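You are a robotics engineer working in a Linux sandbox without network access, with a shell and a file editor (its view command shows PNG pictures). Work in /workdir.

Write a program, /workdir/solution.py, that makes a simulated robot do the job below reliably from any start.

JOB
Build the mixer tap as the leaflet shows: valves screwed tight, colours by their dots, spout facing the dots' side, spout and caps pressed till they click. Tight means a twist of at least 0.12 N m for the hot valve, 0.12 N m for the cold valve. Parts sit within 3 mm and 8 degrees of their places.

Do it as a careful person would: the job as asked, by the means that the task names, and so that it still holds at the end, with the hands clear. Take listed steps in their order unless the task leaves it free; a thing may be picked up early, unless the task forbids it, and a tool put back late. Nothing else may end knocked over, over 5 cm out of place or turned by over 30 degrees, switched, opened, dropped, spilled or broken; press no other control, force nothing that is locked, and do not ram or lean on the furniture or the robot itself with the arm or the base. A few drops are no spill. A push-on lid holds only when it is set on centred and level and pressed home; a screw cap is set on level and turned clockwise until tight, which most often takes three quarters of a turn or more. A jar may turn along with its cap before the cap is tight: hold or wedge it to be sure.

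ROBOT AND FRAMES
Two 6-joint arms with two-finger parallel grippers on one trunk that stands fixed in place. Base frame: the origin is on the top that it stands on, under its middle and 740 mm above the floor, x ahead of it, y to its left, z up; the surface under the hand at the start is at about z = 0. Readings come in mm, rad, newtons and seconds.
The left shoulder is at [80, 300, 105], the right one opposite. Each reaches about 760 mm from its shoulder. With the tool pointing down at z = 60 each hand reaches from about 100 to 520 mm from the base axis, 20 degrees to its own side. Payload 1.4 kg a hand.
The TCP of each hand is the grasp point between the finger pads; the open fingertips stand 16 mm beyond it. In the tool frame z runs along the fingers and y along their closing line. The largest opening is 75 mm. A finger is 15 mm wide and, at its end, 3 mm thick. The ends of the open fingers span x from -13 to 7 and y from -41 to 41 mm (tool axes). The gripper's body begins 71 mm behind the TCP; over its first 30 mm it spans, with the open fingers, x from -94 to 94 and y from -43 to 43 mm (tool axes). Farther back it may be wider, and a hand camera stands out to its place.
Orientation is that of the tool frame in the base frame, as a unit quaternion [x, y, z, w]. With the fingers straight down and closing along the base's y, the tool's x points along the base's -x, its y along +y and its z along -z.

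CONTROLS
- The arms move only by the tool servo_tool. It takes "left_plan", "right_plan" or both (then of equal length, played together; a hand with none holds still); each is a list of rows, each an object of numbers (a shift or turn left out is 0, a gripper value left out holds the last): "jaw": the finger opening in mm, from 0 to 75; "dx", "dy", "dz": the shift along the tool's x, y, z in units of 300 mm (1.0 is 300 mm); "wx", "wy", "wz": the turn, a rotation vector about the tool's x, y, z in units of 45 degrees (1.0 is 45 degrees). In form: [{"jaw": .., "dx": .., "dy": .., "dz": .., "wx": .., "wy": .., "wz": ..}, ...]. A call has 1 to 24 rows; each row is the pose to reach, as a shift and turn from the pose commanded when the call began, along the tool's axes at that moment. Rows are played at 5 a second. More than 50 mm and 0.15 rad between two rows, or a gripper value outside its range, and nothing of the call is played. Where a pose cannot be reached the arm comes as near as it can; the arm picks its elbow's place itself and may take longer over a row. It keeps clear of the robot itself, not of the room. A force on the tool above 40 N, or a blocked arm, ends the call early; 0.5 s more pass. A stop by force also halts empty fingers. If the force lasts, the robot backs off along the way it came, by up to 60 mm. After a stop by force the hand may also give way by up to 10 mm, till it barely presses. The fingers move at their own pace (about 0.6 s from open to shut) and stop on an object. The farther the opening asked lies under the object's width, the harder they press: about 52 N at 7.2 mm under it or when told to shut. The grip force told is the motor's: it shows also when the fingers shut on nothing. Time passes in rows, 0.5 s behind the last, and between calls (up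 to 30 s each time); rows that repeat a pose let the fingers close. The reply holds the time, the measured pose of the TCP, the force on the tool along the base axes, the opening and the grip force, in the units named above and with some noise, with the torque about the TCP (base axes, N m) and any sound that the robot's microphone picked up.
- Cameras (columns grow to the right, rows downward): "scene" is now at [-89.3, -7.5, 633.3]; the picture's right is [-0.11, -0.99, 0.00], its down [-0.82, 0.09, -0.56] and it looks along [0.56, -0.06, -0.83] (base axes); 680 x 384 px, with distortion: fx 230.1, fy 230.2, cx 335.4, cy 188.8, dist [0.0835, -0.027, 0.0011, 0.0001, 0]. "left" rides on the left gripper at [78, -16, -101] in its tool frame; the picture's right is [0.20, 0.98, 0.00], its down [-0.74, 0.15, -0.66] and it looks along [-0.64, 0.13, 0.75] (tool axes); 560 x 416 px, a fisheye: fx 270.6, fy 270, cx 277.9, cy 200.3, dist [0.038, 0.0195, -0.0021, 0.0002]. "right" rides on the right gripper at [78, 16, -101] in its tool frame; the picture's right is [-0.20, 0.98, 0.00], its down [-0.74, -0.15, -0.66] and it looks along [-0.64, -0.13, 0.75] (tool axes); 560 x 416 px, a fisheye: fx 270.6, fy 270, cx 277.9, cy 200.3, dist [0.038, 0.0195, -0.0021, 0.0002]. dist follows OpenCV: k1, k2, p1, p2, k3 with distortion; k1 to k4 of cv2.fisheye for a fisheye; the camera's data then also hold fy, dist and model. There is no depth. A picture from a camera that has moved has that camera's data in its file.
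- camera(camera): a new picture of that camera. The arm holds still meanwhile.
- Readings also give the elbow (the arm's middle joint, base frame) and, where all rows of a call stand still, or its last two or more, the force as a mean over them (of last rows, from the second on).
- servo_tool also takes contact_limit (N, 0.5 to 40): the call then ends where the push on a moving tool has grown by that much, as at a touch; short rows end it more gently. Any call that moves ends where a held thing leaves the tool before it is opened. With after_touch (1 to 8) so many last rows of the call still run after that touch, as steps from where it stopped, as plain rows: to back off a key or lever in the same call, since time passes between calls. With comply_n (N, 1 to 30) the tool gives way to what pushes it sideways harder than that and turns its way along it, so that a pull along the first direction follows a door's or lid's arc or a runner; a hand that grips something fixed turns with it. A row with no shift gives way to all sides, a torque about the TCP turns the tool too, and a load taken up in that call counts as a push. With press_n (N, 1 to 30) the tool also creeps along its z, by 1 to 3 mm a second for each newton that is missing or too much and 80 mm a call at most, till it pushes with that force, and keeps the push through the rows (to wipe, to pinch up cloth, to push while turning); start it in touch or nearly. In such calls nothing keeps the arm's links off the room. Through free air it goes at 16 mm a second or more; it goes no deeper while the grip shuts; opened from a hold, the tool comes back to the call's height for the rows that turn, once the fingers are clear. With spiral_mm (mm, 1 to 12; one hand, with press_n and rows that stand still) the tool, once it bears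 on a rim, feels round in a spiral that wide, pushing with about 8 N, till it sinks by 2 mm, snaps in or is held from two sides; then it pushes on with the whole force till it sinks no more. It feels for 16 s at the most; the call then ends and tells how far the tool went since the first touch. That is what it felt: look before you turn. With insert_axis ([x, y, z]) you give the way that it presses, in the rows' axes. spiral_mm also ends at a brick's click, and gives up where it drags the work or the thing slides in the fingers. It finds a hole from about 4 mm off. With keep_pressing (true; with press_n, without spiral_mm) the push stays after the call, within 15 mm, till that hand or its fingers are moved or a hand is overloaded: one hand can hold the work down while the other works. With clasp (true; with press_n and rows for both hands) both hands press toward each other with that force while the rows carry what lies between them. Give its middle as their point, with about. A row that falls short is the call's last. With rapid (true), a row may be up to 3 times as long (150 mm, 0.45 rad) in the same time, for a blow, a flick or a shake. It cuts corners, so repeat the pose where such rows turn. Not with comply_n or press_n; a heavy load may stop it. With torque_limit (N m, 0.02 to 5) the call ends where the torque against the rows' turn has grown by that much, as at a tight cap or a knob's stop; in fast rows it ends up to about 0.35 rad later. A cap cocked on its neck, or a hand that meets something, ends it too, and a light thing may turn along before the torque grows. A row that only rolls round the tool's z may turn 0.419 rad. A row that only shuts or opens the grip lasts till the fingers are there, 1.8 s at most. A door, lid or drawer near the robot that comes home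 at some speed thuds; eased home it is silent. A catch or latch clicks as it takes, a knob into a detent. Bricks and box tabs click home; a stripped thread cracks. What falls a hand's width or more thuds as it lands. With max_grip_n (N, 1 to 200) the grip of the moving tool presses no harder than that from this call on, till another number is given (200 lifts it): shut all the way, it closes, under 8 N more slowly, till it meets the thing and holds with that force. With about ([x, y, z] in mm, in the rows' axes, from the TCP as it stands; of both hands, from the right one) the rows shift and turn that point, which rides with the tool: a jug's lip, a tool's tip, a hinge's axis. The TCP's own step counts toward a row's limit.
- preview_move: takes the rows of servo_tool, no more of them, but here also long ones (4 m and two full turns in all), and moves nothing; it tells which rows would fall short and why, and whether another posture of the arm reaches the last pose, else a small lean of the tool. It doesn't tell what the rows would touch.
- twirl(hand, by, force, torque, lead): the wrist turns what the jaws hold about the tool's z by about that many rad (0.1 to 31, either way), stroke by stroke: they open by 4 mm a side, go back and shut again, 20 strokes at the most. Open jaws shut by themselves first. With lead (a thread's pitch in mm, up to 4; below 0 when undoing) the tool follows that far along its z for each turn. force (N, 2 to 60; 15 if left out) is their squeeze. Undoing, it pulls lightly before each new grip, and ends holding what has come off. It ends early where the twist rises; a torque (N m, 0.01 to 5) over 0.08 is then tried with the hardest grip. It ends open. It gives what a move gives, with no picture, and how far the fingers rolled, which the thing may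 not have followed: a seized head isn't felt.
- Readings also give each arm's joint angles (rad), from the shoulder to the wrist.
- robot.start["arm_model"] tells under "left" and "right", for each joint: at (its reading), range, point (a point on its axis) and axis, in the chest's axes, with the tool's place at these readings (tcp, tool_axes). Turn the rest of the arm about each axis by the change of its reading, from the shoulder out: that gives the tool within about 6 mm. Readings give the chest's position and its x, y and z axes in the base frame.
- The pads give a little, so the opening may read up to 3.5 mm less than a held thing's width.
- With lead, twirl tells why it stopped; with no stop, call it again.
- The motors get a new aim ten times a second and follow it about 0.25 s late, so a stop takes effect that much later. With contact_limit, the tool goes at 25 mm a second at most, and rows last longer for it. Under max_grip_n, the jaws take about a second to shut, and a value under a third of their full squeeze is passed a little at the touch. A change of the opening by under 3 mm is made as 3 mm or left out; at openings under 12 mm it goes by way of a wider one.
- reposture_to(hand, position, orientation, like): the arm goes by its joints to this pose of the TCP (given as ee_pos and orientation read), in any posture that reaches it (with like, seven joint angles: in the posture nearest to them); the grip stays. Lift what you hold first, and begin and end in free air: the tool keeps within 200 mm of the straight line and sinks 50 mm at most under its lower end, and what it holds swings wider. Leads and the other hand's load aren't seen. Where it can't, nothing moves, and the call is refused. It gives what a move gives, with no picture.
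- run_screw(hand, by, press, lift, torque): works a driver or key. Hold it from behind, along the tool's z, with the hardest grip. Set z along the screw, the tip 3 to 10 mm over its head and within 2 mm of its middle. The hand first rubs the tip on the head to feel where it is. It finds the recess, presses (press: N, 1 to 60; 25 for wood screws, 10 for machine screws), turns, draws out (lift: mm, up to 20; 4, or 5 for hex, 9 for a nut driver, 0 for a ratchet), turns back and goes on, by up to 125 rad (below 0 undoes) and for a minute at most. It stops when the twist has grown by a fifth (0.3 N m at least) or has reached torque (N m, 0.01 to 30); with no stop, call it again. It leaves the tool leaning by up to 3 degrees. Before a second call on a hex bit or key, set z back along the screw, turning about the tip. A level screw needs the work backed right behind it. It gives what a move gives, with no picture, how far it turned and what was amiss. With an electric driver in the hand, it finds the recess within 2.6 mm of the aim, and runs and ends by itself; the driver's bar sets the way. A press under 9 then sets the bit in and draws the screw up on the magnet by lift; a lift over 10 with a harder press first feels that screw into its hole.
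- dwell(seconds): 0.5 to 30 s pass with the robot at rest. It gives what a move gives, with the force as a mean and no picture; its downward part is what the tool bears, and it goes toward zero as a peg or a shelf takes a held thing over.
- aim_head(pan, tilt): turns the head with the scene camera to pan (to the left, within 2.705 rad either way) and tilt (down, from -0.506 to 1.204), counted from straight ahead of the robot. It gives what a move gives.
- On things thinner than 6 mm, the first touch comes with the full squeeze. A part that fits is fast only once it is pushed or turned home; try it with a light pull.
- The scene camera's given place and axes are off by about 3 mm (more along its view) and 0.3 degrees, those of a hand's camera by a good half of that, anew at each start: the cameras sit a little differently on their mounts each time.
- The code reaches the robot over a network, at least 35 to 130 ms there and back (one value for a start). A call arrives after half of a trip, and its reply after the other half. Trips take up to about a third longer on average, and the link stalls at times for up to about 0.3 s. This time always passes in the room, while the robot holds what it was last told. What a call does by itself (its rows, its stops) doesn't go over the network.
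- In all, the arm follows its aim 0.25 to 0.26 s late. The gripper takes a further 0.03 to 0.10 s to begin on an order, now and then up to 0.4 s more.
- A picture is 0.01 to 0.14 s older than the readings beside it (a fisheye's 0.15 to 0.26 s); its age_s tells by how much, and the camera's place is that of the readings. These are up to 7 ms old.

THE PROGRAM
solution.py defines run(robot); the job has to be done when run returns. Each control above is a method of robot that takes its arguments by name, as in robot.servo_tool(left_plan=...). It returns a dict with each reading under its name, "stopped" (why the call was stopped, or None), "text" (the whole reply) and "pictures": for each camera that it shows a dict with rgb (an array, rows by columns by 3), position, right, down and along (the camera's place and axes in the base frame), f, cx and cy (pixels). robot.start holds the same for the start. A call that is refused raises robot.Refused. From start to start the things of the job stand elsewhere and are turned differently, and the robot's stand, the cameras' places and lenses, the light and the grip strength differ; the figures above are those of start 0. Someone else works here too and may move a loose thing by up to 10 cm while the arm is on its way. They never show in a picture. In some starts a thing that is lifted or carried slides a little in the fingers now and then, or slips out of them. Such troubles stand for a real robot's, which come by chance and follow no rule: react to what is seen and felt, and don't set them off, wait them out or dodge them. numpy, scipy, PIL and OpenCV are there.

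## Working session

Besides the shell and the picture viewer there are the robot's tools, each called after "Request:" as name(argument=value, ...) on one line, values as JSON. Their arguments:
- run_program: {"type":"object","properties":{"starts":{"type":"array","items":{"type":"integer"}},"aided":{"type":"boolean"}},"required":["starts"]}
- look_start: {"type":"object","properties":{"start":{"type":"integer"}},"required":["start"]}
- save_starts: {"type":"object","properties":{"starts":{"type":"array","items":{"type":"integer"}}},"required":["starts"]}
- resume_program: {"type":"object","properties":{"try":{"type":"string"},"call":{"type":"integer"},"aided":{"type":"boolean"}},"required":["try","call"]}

Start 0 reads:
t: 0.0
left_ee_pos: [398.3, 298.0, 131.5]
left_orientation: [-0.001, 1.0, -0.002, 0.001]
left_ft_force: [0.2, 0.5, -0.3]
left_moment: [-0.01, 0.01, -0.01]
left_grip_width: 75.0
left_finger_force: 0.0
left_joint angles: [0.003, 0.435, 0.0, 1.267, 1.438, 1.567, 0.005]
left_elbow: [191.1, 298.8, 344.0]
right_ee_pos: [398.4, -298.0, 130.8]
right_orientation: [0.0, 1.0, 0.001, 0.001]
right_ft_force: [-0.7, 0.3, 0.2]
right_moment: [0.02, -0.02, -0.03]
right_grip_width: 75.0
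right_finger_force: 0.0
right_joint angles: [0.003, 0.435, 0.0, 1.271, 1.435, 1.569, 0.005]
right_elbow: [191.0, -299.0, 345.0]
chest position: [0.1, -0.2, 105.0]
chest axes: [[1.0, 0.0, 0.0], [0.0, 1.0, 0.0], [0.0, 0.0, 1.0]]
head pan, tilt: [-0.106, 0.977]
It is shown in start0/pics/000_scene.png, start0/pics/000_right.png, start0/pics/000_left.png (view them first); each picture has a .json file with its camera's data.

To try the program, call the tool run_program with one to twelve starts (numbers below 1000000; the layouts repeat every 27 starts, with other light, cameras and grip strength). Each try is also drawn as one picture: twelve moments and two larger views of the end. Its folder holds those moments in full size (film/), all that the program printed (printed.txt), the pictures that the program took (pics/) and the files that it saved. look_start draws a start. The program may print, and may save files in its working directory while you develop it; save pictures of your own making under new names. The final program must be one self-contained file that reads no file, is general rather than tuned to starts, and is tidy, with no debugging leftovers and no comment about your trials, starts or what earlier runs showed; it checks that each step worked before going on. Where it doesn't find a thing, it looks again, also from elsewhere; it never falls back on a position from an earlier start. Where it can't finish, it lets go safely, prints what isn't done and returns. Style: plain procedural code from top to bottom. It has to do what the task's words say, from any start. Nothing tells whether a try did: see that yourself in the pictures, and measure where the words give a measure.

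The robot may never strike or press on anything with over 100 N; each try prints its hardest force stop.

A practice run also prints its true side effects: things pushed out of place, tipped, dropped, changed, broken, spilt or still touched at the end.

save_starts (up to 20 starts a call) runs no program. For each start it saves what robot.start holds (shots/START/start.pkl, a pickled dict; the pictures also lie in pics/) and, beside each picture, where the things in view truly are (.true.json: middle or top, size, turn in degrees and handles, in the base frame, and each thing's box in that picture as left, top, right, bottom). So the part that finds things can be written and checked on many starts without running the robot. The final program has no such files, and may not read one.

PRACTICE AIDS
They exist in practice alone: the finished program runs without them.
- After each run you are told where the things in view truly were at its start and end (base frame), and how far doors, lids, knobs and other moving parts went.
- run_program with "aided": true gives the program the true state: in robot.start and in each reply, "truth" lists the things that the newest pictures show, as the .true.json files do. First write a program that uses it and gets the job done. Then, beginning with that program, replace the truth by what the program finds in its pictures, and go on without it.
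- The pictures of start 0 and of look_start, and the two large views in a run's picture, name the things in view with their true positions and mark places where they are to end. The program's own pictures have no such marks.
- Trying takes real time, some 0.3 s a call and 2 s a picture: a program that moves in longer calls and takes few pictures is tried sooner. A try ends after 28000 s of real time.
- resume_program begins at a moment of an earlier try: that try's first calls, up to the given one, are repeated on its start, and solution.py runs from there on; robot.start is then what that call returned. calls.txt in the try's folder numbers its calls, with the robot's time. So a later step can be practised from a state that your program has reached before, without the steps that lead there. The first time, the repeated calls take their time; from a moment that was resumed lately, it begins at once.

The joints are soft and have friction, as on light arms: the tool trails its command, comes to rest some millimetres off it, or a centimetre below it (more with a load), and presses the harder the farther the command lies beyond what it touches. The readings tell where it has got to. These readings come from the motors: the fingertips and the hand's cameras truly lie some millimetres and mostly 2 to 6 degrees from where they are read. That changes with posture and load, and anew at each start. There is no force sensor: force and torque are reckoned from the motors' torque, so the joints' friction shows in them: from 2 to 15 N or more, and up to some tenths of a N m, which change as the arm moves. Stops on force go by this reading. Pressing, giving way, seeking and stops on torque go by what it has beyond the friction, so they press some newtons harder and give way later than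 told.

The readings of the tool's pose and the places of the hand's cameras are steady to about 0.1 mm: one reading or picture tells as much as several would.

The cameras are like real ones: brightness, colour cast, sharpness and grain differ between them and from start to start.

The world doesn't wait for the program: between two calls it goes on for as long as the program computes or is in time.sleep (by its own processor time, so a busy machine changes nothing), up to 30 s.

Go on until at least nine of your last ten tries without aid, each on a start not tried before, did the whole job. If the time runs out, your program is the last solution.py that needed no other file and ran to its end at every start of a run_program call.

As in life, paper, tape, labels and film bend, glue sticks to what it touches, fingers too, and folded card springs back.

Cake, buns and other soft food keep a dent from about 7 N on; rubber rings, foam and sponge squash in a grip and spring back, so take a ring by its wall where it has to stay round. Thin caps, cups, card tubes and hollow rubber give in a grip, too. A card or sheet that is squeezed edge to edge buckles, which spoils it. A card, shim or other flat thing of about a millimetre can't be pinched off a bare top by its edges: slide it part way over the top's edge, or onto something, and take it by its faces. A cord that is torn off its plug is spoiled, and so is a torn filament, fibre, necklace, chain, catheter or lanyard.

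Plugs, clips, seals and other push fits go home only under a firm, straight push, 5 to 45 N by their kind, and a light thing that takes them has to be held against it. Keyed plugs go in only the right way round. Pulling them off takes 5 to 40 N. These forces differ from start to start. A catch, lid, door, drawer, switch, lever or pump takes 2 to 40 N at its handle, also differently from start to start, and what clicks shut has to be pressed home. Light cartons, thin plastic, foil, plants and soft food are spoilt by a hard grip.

```bash
cd /workdir; ls -laR . | head -50; for f in start0/pics/*.json; do echo $f; cat $f; echo; done; nproc; free -g; python3 -c "import cv2, scipy, numpy; print(cv2.__version__, scipy.__version__, numpy.__version__)"; pip list 2>/dev/null
```

```text
.:
total 16
drwxr-xr-x  4 agent agent 4096 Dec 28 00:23 .
drwxr-xr-x 22 root  root  4096 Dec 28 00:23 ..
drwxr-xr-x  2 agent agent 4096 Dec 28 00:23 pics
drwxr-xr-x  3 agent agent 4096 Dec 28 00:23 start0

./pics:
total 8
drwxr-xr-x 2 agent agent 4096 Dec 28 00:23 .
drwxr-xr-x 4 agent agent 4096 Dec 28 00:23 ..

./start0:
total 12
drwxr-xr-x 3 agent agent 4096 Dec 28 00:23 .
drwxr-xr-x 4 agent agent 4096 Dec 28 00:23 ..
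drwxr-xr-x 2 agent agent 4096 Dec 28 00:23 pics

./start0/pics:
total 1028
drwxr-xr-x 2 agent agent   4096 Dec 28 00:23 .
drwxr-xr-x 3 agent agent   4096 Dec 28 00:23 ..
-rw-r--r-- 1 agent agent    270 Jan  1  1970 000_left.json
-rw-r--r-- 1 agent agent 343747 Jan  1  1970 000_left.png
-rw-r--r-- 1 agent agent    272 Jan  1  1970 000_right.json
-rw-r--r-- 1 agent agent 312806 Jan  1  1970 000_right.png
-rw-r--r-- 1 agent agent    271 Jan  1  1970 000_scene.json
-rw-r--r-- 1 agent agent 371735 Jan  1  1970 000_scene.png
start0/pics/000_left.json
{"position": [321.6, 281.6, 232.6], "right": [-0.2071, 0.9783, -0.0036], "down": [0.7372, 0.1584, 0.6569], "along": [0.6432, 0.1334, -0.754], "f": 270.6, "cx": 277.9, "cy": 200.3, "fy": 270.0, "dist": [0.038, 0.0195, -0.0021, 0.0002], "model": "fisheye", "age_s": 0.213}
start0/pics/000_right.json
{"position": [320.4, -282.2, 231.4], "right": [0.2016, 0.9794, 0.0026], "down": [0.7378, -0.1536, 0.6573], "along": [0.6442, -0.1306, -0.7536], "f": 270.6, "cx": 277.9, "cy": 200.3, "fy": 270.0, "dist": [0.038, 0.0195, -0.0021, 0.0002], "model": "fisheye", "age_s": 0.214}
start0/pics/000_scene.json
{"position": [-89.3, -7.5, 633.3], "right": [-0.1057, -0.9944, 0.0], "down": [-0.8245, 0.0876, -0.559], "along": [0.5559, -0.0591, -0.8292], "f": 230.1, "cx": 335.4, "cy": 188.8, "fy": 230.2, "dist": [0.0835, -0.027, 0.0011, 0.0001, 0], "model": "radial", "age_s": 0.048}
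2
               total        used        free      shared  buff/cache   available
Mem:               3           0           3           0           0           3
Swap:              0           0           0
4.12.0 1.16.1 2.3.5
```

View /workdir/start0/pics/000_scene.png

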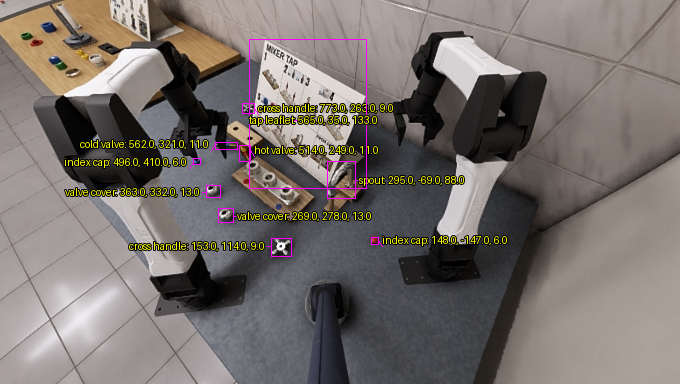

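View /workdir/start0/pics/000_right.png

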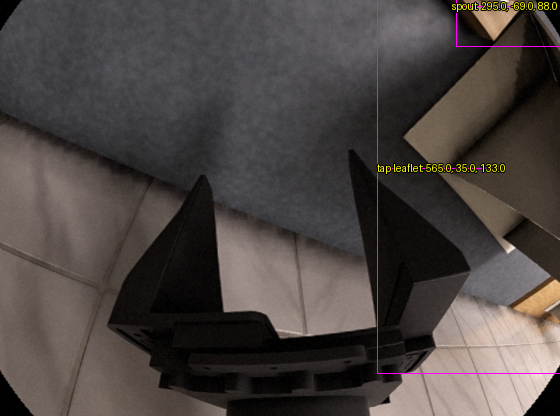

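View /workdir/start0/pics/000_left.png

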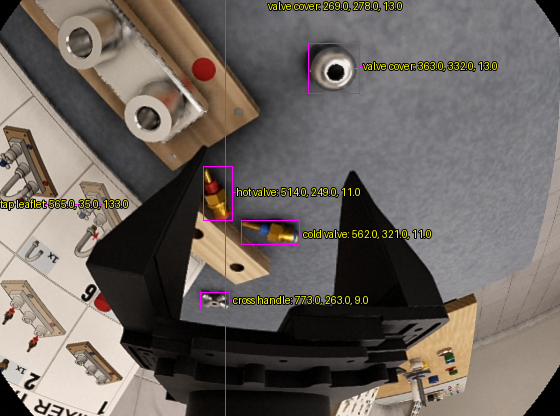

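Request:
save_starts(starts=[0,1,2,3,4,5,6,7,8,9,10,11,12,13])

```text
shots/0: start.pkl, pics/000_scene.true.json, pics/000_right.true.json, pics/000_left.true.json
shots/1: start.pkl, pics/000_scene.true.json, pics/000_right.true.json, pics/000_left.true.json
shots/2: start.pkl, pics/000_scene.true.json, pics/000_right.true.json, pics/000_left.true.json
shots/3: start.pkl, pics/000_scene.true.json, pics/000_right.true.json, pics/000_left.true.json
shots/4: start.pkl, pics/000_scene.true.json, pics/000_right.true.json, pics/000_left.true.json
shots/5: start.pkl, pics/000_scene.true.json, pics/000_right.true.json, pics/000_left.true.json
shots/6: start.pkl, pics/000_scene.true.json, pics/000_right.true.json, pics/000_left.true.json
shots/7: start.pkl, pics/000_scene.true.json, pics/000_right.true.json, pics/000_left.true.json
shots/8: start.pkl, pics/000_scene.true.json, pics/000_right.true.json, pics/000_left.true.json
shots/9: start.pkl, pics/000_scene.true.json, pics/000_right.true.json, pics/000_left.true.json
shots/10: start.pkl, pics/000_scene.true.json, pics/000_right.true.json, pics/000_left.true.json
shots/11: start.pkl, pics/000_scene.true.json, pics/000_right.true.json, pics/000_left.true.json
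shots/12: start.pkl, pics/000_scene.true.json, pics/000_right.true.json, pics/000_left.true.json
shots/13: start.pkl, pics/000_scene.true.json, pics/000_right.true.json, pics/000_left.true.json
```

Request:
look_start(start=1)

```text
t: 0.0
left_ee_pos: [398.8, 298.1, 131.3]
left_orientation: [-0.001, 1.0, -0.002, 0.002]
left_ft_force: [-1.5, -0.1, -0.2]
left_moment: [-0.01, 0.02, 0.02]
left_grip_width: 75.0
left_finger_force: 0.0
left_joint angles: [0.003, 0.435, 0.0, 1.267, 1.435, 1.567, 0.005]
left_elbow: [191.0, 299.0, 344.0]
right_ee_pos: [306.4, -298.2, 130.9]
right_orientation: [0.001, 1.0, 0.001, -0.002]
right_ft_force: [-0.2, 0.5, -0.2]
right_moment: [0.02, 0.03, 0.01]
right_grip_width: 75.0
right_finger_force: 0.1
right_joint angles: [0.005, 0.072, 0.0, 1.73, 1.344, 1.569, 0.007]
right_elbow: [99.2, -300.1, 367.9]
chest position: [0.1, 0.0, 105.1]
chest axes: [[1.0, 0.0, 0.0], [0.0, 1.0, 0.0], [0.0, 0.0, 1.0]]
head pan, tilt: [0.112, 1.115]
pictures: runs/002_start1/pics/000_scene.png, runs/002_start1/pics/000_right.png, runs/002_start1/pics/000_left.png
```

```bash
cd /workdir; cat shots/0/pics/000_scene.true.json; echo; cat shots/0/pics/000_left.true.json; echo; python3 -c "
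import pickle
s=pickle.load(open('shots/0/start.pkl','rb'))
for k,v in s.items():
    if k=='pictures':
        for c,p in v.items(): print(c,{kk:(vv if kk!='rgb' else vv.shape) for kk,vv in p.items()})
    else: print(k,':',v)
"; ls shots/0/pics; which gcc g++ cc; python3 --version; python3 -c "help('modules')" 2>/dev/null | tail -60
```

```text
{"time_s": 0.0, "things": [{"name": "valve cover", "centre": [269.0, 278.0, 13.0], "size": [37.0, 37.0, 26.0], "yaw": -43.0, "tilt": 0, "foot_top_z": [0.0, 26.0], "box": [218, 208, 233, 222]}, {"name": "cross handle", "centre": [773.0, 263.0, 9.0], "size": [58.0, 58.0, 17.0], "yaw": 146.0, "tilt": 0, "foot_top_z": [0.0, 17.0], "box": [242, 103, 254, 113]}, {"name": "valve cover", "centre": [363.0, 332.0, 13.0], "size": [37.0, 37.0, 26.0], "yaw": 164.0, "tilt": 0, "foot_top_z": [0.0, 26.0], "box": [206, 185, 220, 197]}, {"name": "cross handle", "centre": [153.0, 114.0, 9.0], "size": [58.0, 58.0, 17.0], "yaw": 32.0, "tilt": 0, "foot_top_z": [0.0, 17.0], "box": [271, 238, 291, 256]}, {"name": "hot valve", "centre": [514.0, 249.0, 11.0], "size": [25.0, 25.0, 70.0], "yaw": -153.0, "tilt": 98, "foot_top_z": [-6.0, 28.0], "box": [239, 145, 250, 161]}, {"name": "index cap", "centre": [148.0, -147.0, 6.0], "size": [19.0, 19.0, 12.0], "yaw": 49.0, "tilt": 0, "foot_top_z": [0.0, 13.0], "box": [371, 237, 378, 244]}, {"name": "cold valve", "centre": [562.0, 321.0, 11.0], "size": [25.0, 25.0, 70.0], "yaw": -90.0, "tilt": 98, "foot_top_z": [-6.0, 28.0], "box": [215, 142, 237, 149]}, {"name": "index cap", "centre": [496.0, 410.0, 6.0], "size": [19.0, 19.0, 12.0], "yaw": -43.0, "tilt": 0, "foot_top_z": [0.0, 13.0], "box": [193, 158, 200, 164]}, {"name": "spout", "centre": [295.0, -69.0, 88.0], "size": [32.0, 118.0, 161.0], "yaw": -135.0, "tilt":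 0, "foot_top_z": [7.0, 168.0], "box": [327, 161, 355, 198]}, {"name": "tap leaflet", "centre": [565.0, 35.0, 133.0], "size": [420.0, 193.0, 265.0], "yaw": -139.0, "tilt": 0, "foot_top_z": [0.0, 265.0], "box": [249, 39, 366, 188]}]}
{"time_s": 0.0, "things": [{"name": "valve cover", "centre": [269.0, 278.0, 13.0], "size": [37.0, 37.0, 26.0], "yaw": -43.0, "tilt": 0, "foot_top_z": [0.0, 26.0], "box": [268, -95, 327, -39]}, {"name": "cross handle", "centre": [773.0, 263.0, 9.0], "size": [58.0, 58.0, 17.0], "yaw": 146.0, "tilt": 0, "foot_top_z": [0.0, 17.0], "box": [200, 292, 229, 309]}, {"name": "valve cover", "centre": [363.0, 332.0, 13.0], "size": [37.0, 37.0, 26.0], "yaw": 164.0, "tilt": 0, "foot_top_z": [0.0, 26.0], "box": [308, 43, 359, 93]}, {"name": "cross handle", "centre": [153.0, 114.0, 9.0], "size": [58.0, 58.0, 17.0], "yaw": 32.0, "tilt": 0, "foot_top_z": [0.0, 17.0]}, {"name": "hot valve", "centre": [514.0, 249.0, 11.0], "size": [25.0, 25.0, 70.0], "yaw": -153.0, "tilt": 98, "foot_top_z": [-6.0, 28.0], "box": [203, 166, 232, 220]}, {"name": "index cap", "centre": [148.0, -147.0, 6.0], "size": [19.0, 19.0, 12.0], "yaw": 49.0, "tilt": 0, "foot_top_z": [0.0, 13.0]}, {"name": "cold valve", "centre": [562.0, 321.0, 11.0], "size": [25.0, 25.0, 70.0], "yaw": -90.0, "tilt": 98, "foot_top_z": [-6.0, 28.0], "box": [241, 220, 299, 244]}, {"name": "index cap", "centre": [496.0, 410.0, 6.0], "size": [19.0, 19.0, 12.0], "yaw": -43.0, "tilt": 0, "foot_top_z": [0.0, 13.0]}, {"name": "spout", "centre": [295.0, -69.0, 88.0], "size": [32.0, 118.0, 161.0], "yaw": -135.0, "tilt": 0, "foot_top_z": [7.0, 168.0]}, {"name": "tap leaflet", "centre": [565.0, 35.0, 133.0], "size": [420.0, 193.0, 265.0], "yaw": -139.0, "tilt": 0, "foot_top_z": [0.0, 265.0], "box": [-22, -56, 225, 470]}]}
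stopped : None
text : t: 0.0
left_ee_pos: [398.3, 298.0, 131.5]
left_orientation: [-0.001, 1.0, -0.002, 0.001]
left_ft_force: [0.2, 0.5, -0.3]
left_moment: [-0.01, 0.01, -0.01]
left_grip_width: 75.0
left_finger_force: 0.0
left_joint angles: [0.003, 0.435, 0.0, 1.267, 1.438, 1.567, 0.005]
left_elbow: [191.1, 298.8, 344.0]
right_ee_pos: [398.4, -298.0, 130.8]
right_orientation: [0.0, 1.0, 0.001, 0.001]
right_ft_force: [-0.7, 0.3, 0.2]
right_moment: [0.02, -0.02, -0.03]
right_grip_width: 75.0
right_finger_force: 0.0
right_joint angles: [0.003, 0.435, 0.0, 1.271, 1.435, 1.569, 0.005]
right_elbow: [191.0, -299.0, 345.0]
chest position: [0.1, -0.2, 105.0]
chest axes: [[1.0, 0.0, 0.0], [0.0, 1.0, 0.0], [0.0, 0.0, 1.0]]
head pan, tilt: [-0.106, 0.977]
t : 0.0
left_ee_pos : [398.3, 298.0, 131.5]
left_orientation : [-0.001, 1.0, -0.002, 0.001]
left_ft_force : [0.2, 0.5, -0.3]
left_moment : [-0.01, 0.01, -0.01]
left_grip_width : 75.0
left_finger_force : 0.0
left_joint angles : [0.003, 0.435, 0.0, 1.267, 1.438, 1.567, 0.005]
left_elbow : [191.1, 298.8, 344.0]
right_ee_pos : [398.4, -298.0, 130.8]
right_orientation : [0.0, 1.0, 0.001, 0.001]
right_ft_force : [-0.7, 0.3, 0.2]
right_moment : [0.02, -0.02, -0.03]
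right_grip_width : 75.0
right_finger_force : 0.0
right_joint angles : [0.003, 0.435, 0.0, 1.271, 1.435, 1.569, 0.005]
right_elbow : [191.0, -299.0, 345.0]
chest position : [0.1, -0.2, 105.0]
chest axes : [[1.0, 0.0, 0.0], [0.0, 1.0, 0.0], [0.0, 0.0, 1.0]]
head pan, tilt : [-0.106, 0.977]
scene {'position': array([-89.3,  -7.5, 633.3]), 'right': array([-0.1057, -0.9944,  0.    ]), 'down': array([-0.8245,  0.0876, -0.559 ]), 'along': array([ 0.5559, -0.0591, -0.8292]), 'f': 230.1, 'cx': 335.4, 'cy': 188.8, 'fy': 230.2, 'dist': array([ 0.0835, -0.027 ,  0.0011,  0.0001,  0.    ]), 'model': 'radial', 'age_s': 0.048, 'rgb': (384, 680, 3)}
right {'position': array([ 320.4, -282.2,  231.4]), 'right': array([0.2016, 0.9794, 0.0026]), 'down': array([ 0.7378, -0.1536,  0.6573]), 'along': array([ 0.6442, -0.1306, -0.7536]), 'f': 270.6, 'cx': 277.9, 'cy': 200.3, 'fy': 270.0, 'dist': array([ 0.038 ,  0.0195, -0.0021,  0.0002]), 'model': 'fisheye', 'age_s': 0.214, 'rgb': (416, 560, 3)}
left {'position': array([321.6, 281.6, 232.6]), 'right': array([-0.2071,  0.9783, -0.0036]), 'down': array([0.7372, 0.1584, 0.6569]), 'along': array([ 0.6432,  0.1334, -0.754 ]), 'f': 270.6, 'cx': 277.9, 'cy': 200.3, 'fy': 270.0, 'dist': array([ 0.038 ,  0.0195, -0.0021,  0.0002]), 'model': 'fisheye', 'age_s': 0.213, 'rgb': (416, 560, 3)}
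arm_model : {'left': {'at': [0.00401, 0.43511, 0.0, 1.26624, 1.43885, 1.56748, 0.00593], 'range': [[-2.58309, 3.01942], [-1.53589, 2.05949], [0.0, 0.0], [0.03491, 3.05433], [-1.53589, 1.53589], [0.03491, 3.10669], [-2.05949, 2.05949]], 'point': [[60.0, 300.0, -40.9], [80.0, 299.9, 0.0], [80.0, 299.9, 0.0], [191.3, 299.4, 239.4], [442.0, 298.4, 267.0], [481.6, 298.3, 193.1], [442.1, 298.4, 157.7]], 'axis': [[0.0, 0.0, -1.0], [0.004, 1.0, 0.0], [0.0, 0.0, 0.0], [0.004, 1.0, 0.0], [0.004, 1.0, 0.0], [1.0, -0.004, 0.0014], [-0.0014, 0.0033, 1.0]], 'slides': [False, False, False, False, False, False, False], 'tcp': [398.3, 297.8, 26.7], 'tool_axes': [[-1.0, -0.002, -0.0014], [-0.0019, 1.0, -0.0033], [0.0014, -0.0033, -1.0]]}, 'right': {'at': [0.00367, 0.43406, 0.0, 1.27095, 1.43431, 1.56835, 0.00454], 'range': [[-2.58309, 3.01942], [-1.53589, 2.05949], [0.0, 0.0], [0.03491, 3.05433], [-1.53589, 1.53589], [0.03491, 3.10669], [-2.05949, 2.05949]], 'point': [[60.0, -300.0, -40.9], [80.0, -299.9, 0.0], [80.0, -299.9, 0.0], [191.0, -299.5, 239.5], [441.9, -298.6, 266.2], [481.5, -298.4, 192.3], [442.1, -298.5, 156.9]], 'axis': [[0.0, 0.0, 1.0], [-0.0037, 1.0, 0.0], [0.0, 0.0, 0.0], [-0.0037, 1.0, 0.0], [-0.0037, 1.0, 0.0], [-1.0, -0.0037, -0.0022], [0.0021, 0.0025, -1.0]], 'slides': [False, False, False, False, False, False, False], 'tcp': [398.4, -298.1, 25.8], 'tool_axes': [[-1.0, 0.0008, -0.0021], [0.0008, 1.0, 0.0025], [0.0021, 0.0025, -1.0]]}}
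000_left.json
000_left.png
000_left.true.json
000_right.json
000_right.png
000_right.true.json
000_scene.json
000_scene.png
000_scene.true.json
Python 3.13.15
_collections_abc    _tracemalloc        http                sre_parse
_colorize           _typing             idlelib             ssl
_compat_pickle      _uuid               imaplib             stat
_compression        _warnings           importlib           statistics
_contextvars        _weakref            importlib_resources string
_csv                _weakrefset         inspect             stringprep
_ctypes             _xxtestfuzz         io                  struct
_ctypes_test        _zoneinfo           ipaddress           subprocess
_curses             abc                 itertools           symtable
_curses_panel       absl                json                sys
_datetime           antigravity         keyword             sysconfig
_dbm                argparse            linecache           syslog
_decimal            array               locale              tabnanny
_elementtree        ast                 logging             tarfile
_functools          asyncio             lzma                tempfile
_gdbm               atexit              mailbox             termios
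_hashlib            base64              marshal             test
_heapq              bdb                 math                textwrap
_imp                binascii            mimetypes           this
_interpchannels     bisect              mmap                threading
_interpqueues       builtins            modulefinder        time
_interpreters       bz2                 mujoco              timeit
_io                 cProfile            multiprocessing     tkinter
_ios_support        calendar            netrc               token
_json               cmath               ntpath              tokenize
_locale             cmd                 nturl2path          tomllib
_lsprof             code                numbers             trace
_lzma               codecs              numpy               traceback
_markupbase         codeop              opcode              tracemalloc
_md5                collections         operator            tty
_multibytecodec     colorsys            optparse            turtle
_multiprocessing    compileall          os                  turtledemo
_opcode             concurrent          pathlib             types
_opcode_metadata    configparser        pdb                 typing
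_operator           contextlib          pickle              typing_extensions
_osx_support        contextvars         pickletools         unicodedata
_pickle             copy                pkgutil             unittest
_posixshmem         copyreg             platform            urllib
_posixsubprocess    csv                 plistlib            uuid
_py_abc             ctypes              poplib              venv
_pydatetime         curses              posix               warnings
_pydecimal          cv2                 posixpath           wave
_pyio               dataclasses         pprint              weakref
_pylong             datetime            profile             webbrowser
_pyrepl             dbm                 pstats              wsgiref
_queue              decimal             pty                 xml
_random             difflib             pwd                 xmlrpc
_sha1               dis                 py_compile          xxlimited
_sha2               doctest             pyclbr              xxlimited_35
_sha3               email               pydoc               xxsubtype
_signal             encodings           pydoc_data          zipapp
_sitebuiltins       ensurepip           pyexpat             zipfile
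_socket             enum                queue               zipimport
_sqlite3            errno               quopri              zipp
_sre                etils               random              zlib
_ssl                faulthandler        re                  zoneinfo

Enter any module name to get more help.  Or, type "modules spam" to search
for modules whose name or summary contain the string "spam".
which: no gcc in (/usr/local/sbin:/usr/local/bin:/usr/sbin:/usr/bin:/sbin:/bin)
which: no g++ in (/usr/local/sbin:/usr/local/bin:/usr/sbin:/usr/bin:/sbin:/bin)
which: no cc in (/usr/local/sbin:/usr/local/bin:/usr/sbin:/usr/bin:/sbin:/bin)
```

View /workdir/runs/002_start1/pics/000_scene.png

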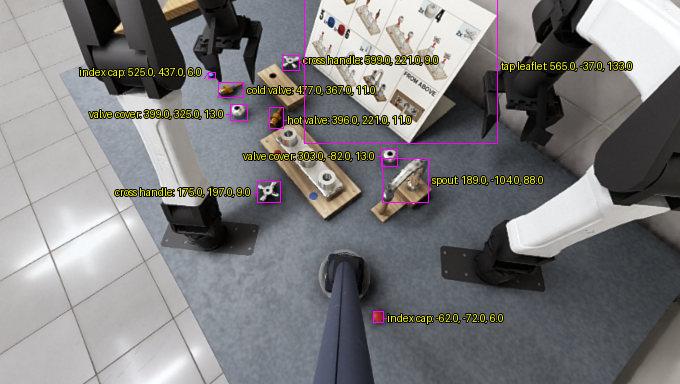

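Request:
save_starts(starts=[14,15,16,17,18,19,20,21,22,23,24,25,26,27,28,29])

```text
shots/14: start.pkl, pics/000_scene.true.json, pics/000_right.true.json, pics/000_left.true.json
shots/15: start.pkl, pics/000_scene.true.json, pics/000_right.true.json, pics/000_left.true.json
shots/16: start.pkl, pics/000_scene.true.json, pics/000_right.true.json, pics/000_left.true.json
shots/17: start.pkl, pics/000_scene.true.json, pics/000_right.true.json, pics/000_left.true.json
shots/18: start.pkl, pics/000_scene.true.json, pics/000_right.true.json, pics/000_left.true.json
shots/19: start.pkl, pics/000_scene.true.json, pics/000_right.true.json, pics/000_left.true.json
shots/20: start.pkl, pics/000_scene.true.json, pics/000_right.true.json, pics/000_left.true.json
shots/21: start.pkl, pics/000_scene.true.json, pics/000_right.true.json, pics/000_left.true.json
shots/22: start.pkl, pics/000_scene.true.json, pics/000_right.true.json, pics/000_left.true.json
shots/23: start.pkl, pics/000_scene.true.json, pics/000_right.true.json, pics/000_left.true.json
shots/24: start.pkl, pics/000_scene.true.json, pics/000_right.true.json, pics/000_left.true.json
shots/25: start.pkl, pics/000_scene.true.json, pics/000_right.true.json, pics/000_left.true.json
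shots/26: start.pkl, pics/000_scene.true.json, pics/000_right.true.json, pics/000_left.true.json
shots/27: start.pkl, pics/000_scene.true.json, pics/000_right.true.json, pics/000_left.true.json
shots/28: start.pkl, pics/000_scene.true.json, pics/000_right.true.json, pics/000_left.true.json
shots/29: start.pkl, pics/000_scene.true.json, pics/000_right.true.json, pics/000_left.true.json
```

```bash
cd /workdir; mkdir -p v; cat > mont.py <<'E'
import sys, cv2, numpy as np
def mont(files, cols, out, scale=1.0, labels=None):
    ims=[cv2.imread(f) if isinstance(f,str) else f for f in files]
    ims=[cv2.resize(i,None,fx=scale,fy=scale,interpolation=cv2.INTER_CUBIC if scale>1 else cv2.INTER_AREA) for i in ims]
    h=max(i.shape[0] for i in ims); w=max(i.shape[1] for i in ims)
    rows=(len(ims)+cols-1)//cols
    M=np.zeros((rows*h,cols*w,3),np.uint8)
    for k,i in enumerate(ims):
        r,c=divmod(k,cols); M[r*h:r*h+i.shape[0],c*w:c*w+i.shape[1]]=i
        if labels: cv2.putText(M,str(labels[k]),(c*w+4,r*h+16),cv2.FONT_HERSHEY_SIMPLEX,0.55,(0,255,255),1)
    cv2.imwrite(out,M)
if __name__=='__main__':
    mont(sys.argv[4:],int(sys.argv[1]),sys.argv[3],float(sys.argv[2]),[f.split('/')[-1] for f in sys.argv[4:]])
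E
python3 -c "
from mont import mont
for k in range(5):
    r=range(6*k,6*k+6)
    mont([f'shots/{i}/pics/000_scene.png' for i in r],2,f'v/m{k}.png',1.2,list(r))
"
```

```text
(no output)
```

View /workdir/v/m0.png

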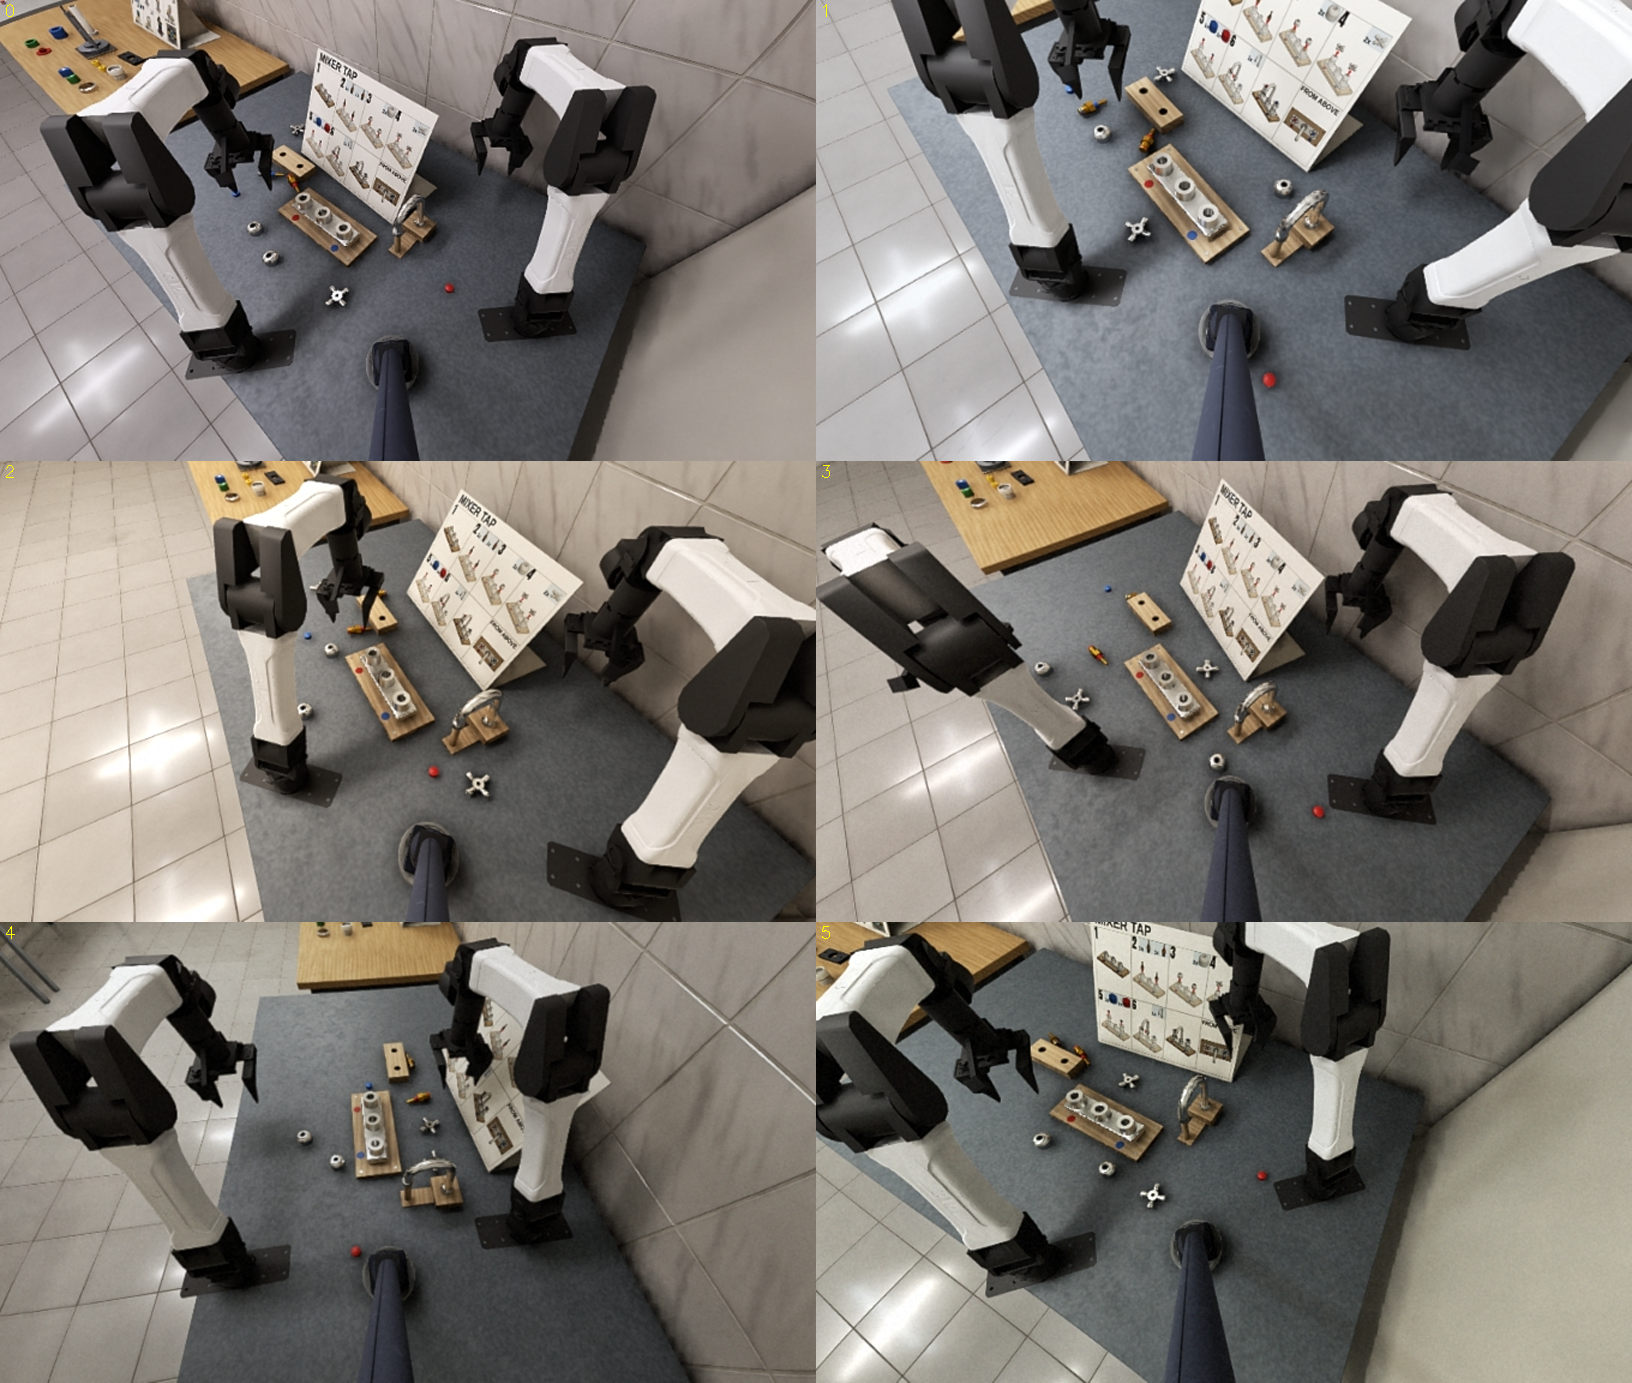

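```bash
cd /workdir; python3 -c "
from mont import mont
import cv2
r=list(range(6,18))
mont([cv2.imread(f'shots/{i}/pics/000_scene.png')[:,100:580] for i in r],3,'v/m1.png',1.0,r)
r=list(range(18,30))
mont([cv2.imread(f'shots/{i}/pics/000_scene.png')[:,100:580] for i in r],3,'v/m2.png',1.0,r)
"
python3 - <<'E'
import json,pickle
for i in range(30):
    T={}
    for c in ['scene','left','right']:
        for t in json.load(open(f'/workdir/shots/{i}/pics/000_{c}.true.json'))['things']:
            T[(t['name'],tuple(t['centre']))]=t
    s=pickle.load(open(f'/workdir/shots/{i}/start.pkl','rb'))
    ab={'valve cover':'cov','cross handle':'han','hot valve':'HOT','cold valve':'COLD','index cap':'cap','spout':'sp','tap leaflet':'leaf'}
    print(i,'L',[int(x) for x in s['left_ee_pos']],'R',[int(x) for x in s['right_ee_pos']],' '.join(f"{ab.get(k[0],k[0])}({k[1][0]:.0f},{k[1][1]:.0f}"+(f",y{t['yaw']:.0f}" if k[0] in('spout','tap leaflet','hot valve','cold valve') else '')+(f",t{t['tilt']}" if t['tilt'] not in (0,98) else '')+")" for k,t in sorted(T.items())))
E
```

```text
0 L [398, 298, 131] R [398, -298, 130] COLD(562,321,y-90) han(153,114) han(773,263) HOT(514,249,y-153) cap(148,-147) cap(496,410) sp(295,-69,y-135) leaf(565,35,y-139) cov(269,278) cov(363,332)
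1 L [398, 298, 131] R [306, -298, 130] COLD(477,367,y-41) han(175,197) han(599,221) HOT(396,221,y-8) cap(-62,-72) cap(525,437) sp(189,-104,y-135) leaf(565,-37,y-131) cov(303,-82) cov(399,325)
2 L [398, 298, 134] R [388, -219, 130] COLD(648,328,y115) han(152,-65) han(621,505) HOT(491,320,y-56) cap(153,24) cap(429,450) sp(260,-33,y-135) leaf(604,28,y-137) cov(204,343) cov(393,363)
3 L [158, 539, 131] R [388, -219, 130] COLD(563,352,y-64) han(192,396) han(324,97) HOT(326,392,y-126) cap(14,-175) cap(588,456) sp(189,-33,y-135) leaf(530,37,y-145) cov(82,38) cov(266,515)
4 L [398, 297, 133] R [388, -219, 130] COLD(613,-135,y7) han(246,-141) han(356,-150) HOT(456,-136,y100) cap(57,65) cap(530,2) sp(160,-107,y180) leaf(420,-340,y-174) cov(275,101) cov(361,182)
5 L [399, 297, 123] R [388, -219, 130] COLD(683,266,y22) han(133,69) han(475,79) HOT(596,191,y-158) cap(115,-181) cap(707,403) sp(295,-69,y-135) leaf(605,-81,y-127) cov(224,160) cov(341,299)
6 L [399, 297, 130] R [306, -298, 130] COLD(726,131,y-134) han(226,253) han(324,293) HOT(550,157,y-77) cap(182,71) cap(447,420) sp(295,-69,y-135) leaf(567,-113,y-135) cov(177,-111) cov(462,328)
7 L [227, 610, 103] R [398, -299, 130] COLD(478,380,y-156) han(163,-133) han(340,347) HOT(492,102,y-169) cap(15,-106) cap(465,462) sp(260,-104,y-135) leaf(591,-66,y-135) cov(164,55) cov(546,352)
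8 L [305, 298, 145] R [397, -298, 131] COLD(297,-28,y100) han(114,-18) han(336,-363) HOT(354,-89,y66,t97) cap(139,-81) cap(534,-511) sp(599,-306,y-45) leaf(593,-11,y-45) cov(191,-62) cov(745,-275)
9 L [396, 297, 131] R [305, -297, 130] COLD(630,248,y102) han(-66,-81) han(447,155) HOT(502,233,y-135) cap(79,2) cap(457,413) sp(224,-69,y-135) leaf(571,-44,y-139) cov(101,-59) cov(353,36)
10 L [399, 297, 120] R [305, -299, 179] COLD(600,258,y-146) han(149,-245) han(306,478) HOT(547,181,y0) cap(70,82) cap(410,305) sp(189,-104,y-135) leaf(507,-113,y-136) cov(84,156) cov(271,-46)
11 L [396, 297, 131] R [388, -219, 131] COLD(442,314,y67) han(241,278) han(430,116) HOT(474,202,y-123) cap(135,19) cap(473,489) sp(260,-33,y-135) leaf(596,46,y-139) cov(72,74)
12 L [307, 298, 132] R [163, -537, 131] COLD(402,-39,y-78) han(249,-294) han(585,-509) HOT(323,-76,y-158) cap(232,134) cap(551,-689) sp(599,-306,y-45) leaf(548,49,y-39) cov(289,-366) cov(675,-396)
13 L [398, 298, 131] R [398, -297, 130] COLD(521,347,y-52) han(171,1) han(724,238) HOT(427,291,y-158) cap(93,-140) cap(604,419) sp(260,-104,y-135) leaf(569,-19,y-143) cov(222,173) cov(691,413)
14 L [398, 297, 135] R [306, -297, 130] COLD(601,127,y146) han(140,-167) han(679,336) HOT(448,125,y-59,t79) cap(106,-107) cap(429,335) sp(260,-104,y-135) leaf(589,-110,y-134) cov(179,173) cov(639,179)
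15 L [399, 297, 111] R [293, -376, 130] COLD(610,202,y36) han(167,187) han(580,496) HOT(522,127,y98) cap(82,-47) cap(455,376) sp(260,-104,y-135) leaf(525,-131,y-130) cov(249,156) cov(379,-23)
16 L [387, 219, 140] R [398, -298, 130] COLD(177,44,y161) han(195,-82) han(537,-182) HOT(234,-4,y163) cap(89,-43) cap(730,-6) sp(640,107,y0) leaf(487,354,y1) cov(304,135) cov(452,-170)
17 L [398, 297, 135] R [292, -376, 130] COLD(605,149,y-32) han(143,5) han(265,397) HOT(469,75,y169) cap(210,-188) cap(663,164) sp(260,-104,y-135) leaf(496,-169,y-145) cov(227,179) cov(415,304)
18 L [398, 297, 123] R [398, -297, 130] COLD(647,213,y102) han(147,29) han(210,215) HOT(538,79,y63) cap(29,-153) cap(708,318) sp(260,-104,y-135) leaf(596,-64,y-134) cov(330,-239) cov(497,493)
19 L [399, 298, 120] R [399, -297, 130] COLD(384,645,y179) han(213,-47) han(447,580) HOT(327,418,y159) cap(287,739) cap(374,-137) sp(357,60,y-90) leaf(563,303,y-87) cov(27,119) cov(240,601)
20 L [398, 298, 134] R [397, -297, 131] COLD(412,373,y-34) han(228,170) han(473,81) HOT(658,224,y3) cap(153,-6) cap(400,543) sp(295,-69,y-135) leaf(694,19,y-142) cov(197,-92) cov(293,299)
21 L [398, 298, 128] R [238, -463, 130] COLD(607,135,y136) han(105,156) han(235,176) HOT(498,104,y24) cap(-41,-125) cap(559,392) sp(224,-139,y-135) leaf(497,-186,y-143) cov(346,-48) cov(569,309)
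22 L [225, 610, 112] R [307, -297, 130] COLD(431,318,y84) han(354,-54) han(468,494) HOT(315,275,y111) cap(69,-149) cap(611,450) sp(260,-104,y-135) leaf(593,-114,y-131) cov(160,-34) cov(639,321)
23 L [397, 297, 131] R [397, -298, 131] COLD(399,534,y-139) han(-33,482) han(358,-25) HOT(364,358,y-154) cap(214,589) cap(273,12) sp(357,110,y-90) leaf(582,222,y-89) cov(139,516) cov(150,-43)
24 L [158, 539, 132] R [300, -241, 130] COLD(354,463,y0) han(255,542) han(331,141) HOT(423,371,y29) cap(-66,85) cap(444,448) sp(189,37,y-135) leaf(446,2,y-139) cov(126,-73) cov(192,381)
25 L [399, 297, 125] R [306, -298, 130] COLD(638,188,y-130) han(191,219) han(405,22) HOT(567,97,y43) cap(145,-162) cap(551,341) sp(260,-104,y-135) leaf(587,-131,y-136) cov(158,-64) cov(500,117)
26 L [399, 297, 122] R [306, -299, 180] COLD(650,177,y-119) han(280,-14) han(402,92) HOT(496,173,y-5) cap(51,-80) cap(487,513) sp(224,-69,y-135) leaf(520,-88,y-138) cov(330,49) cov(517,583)
27 L [398, 297, 131] R [398, -297, 130] COLD(562,321,y-90) han(153,114) han(773,263) HOT(514,249,y-153) cap(148,-147) cap(496,410) sp(295,-69,y-135) leaf(565,35,y-139) cov(269,278) cov(363,332)
28 L [398, 297, 131] R [306, -298, 130] COLD(477,367,y-41) han(175,197) han(599,221) HOT(396,221,y-8) cap(-62,-72) cap(525,437) sp(189,-104,y-135) leaf(565,-37,y-131) cov(303,-82) cov(399,325)
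29 L [398, 297, 134] R [388, -219, 131] COLD(648,328,y115) han(152,-65) han(621,505) HOT(491,320,y-56) cap(153,24) cap(429,450) sp(260,-33,y-135) leaf(604,28,y-137) cov(204,343) cov(393,363)
```

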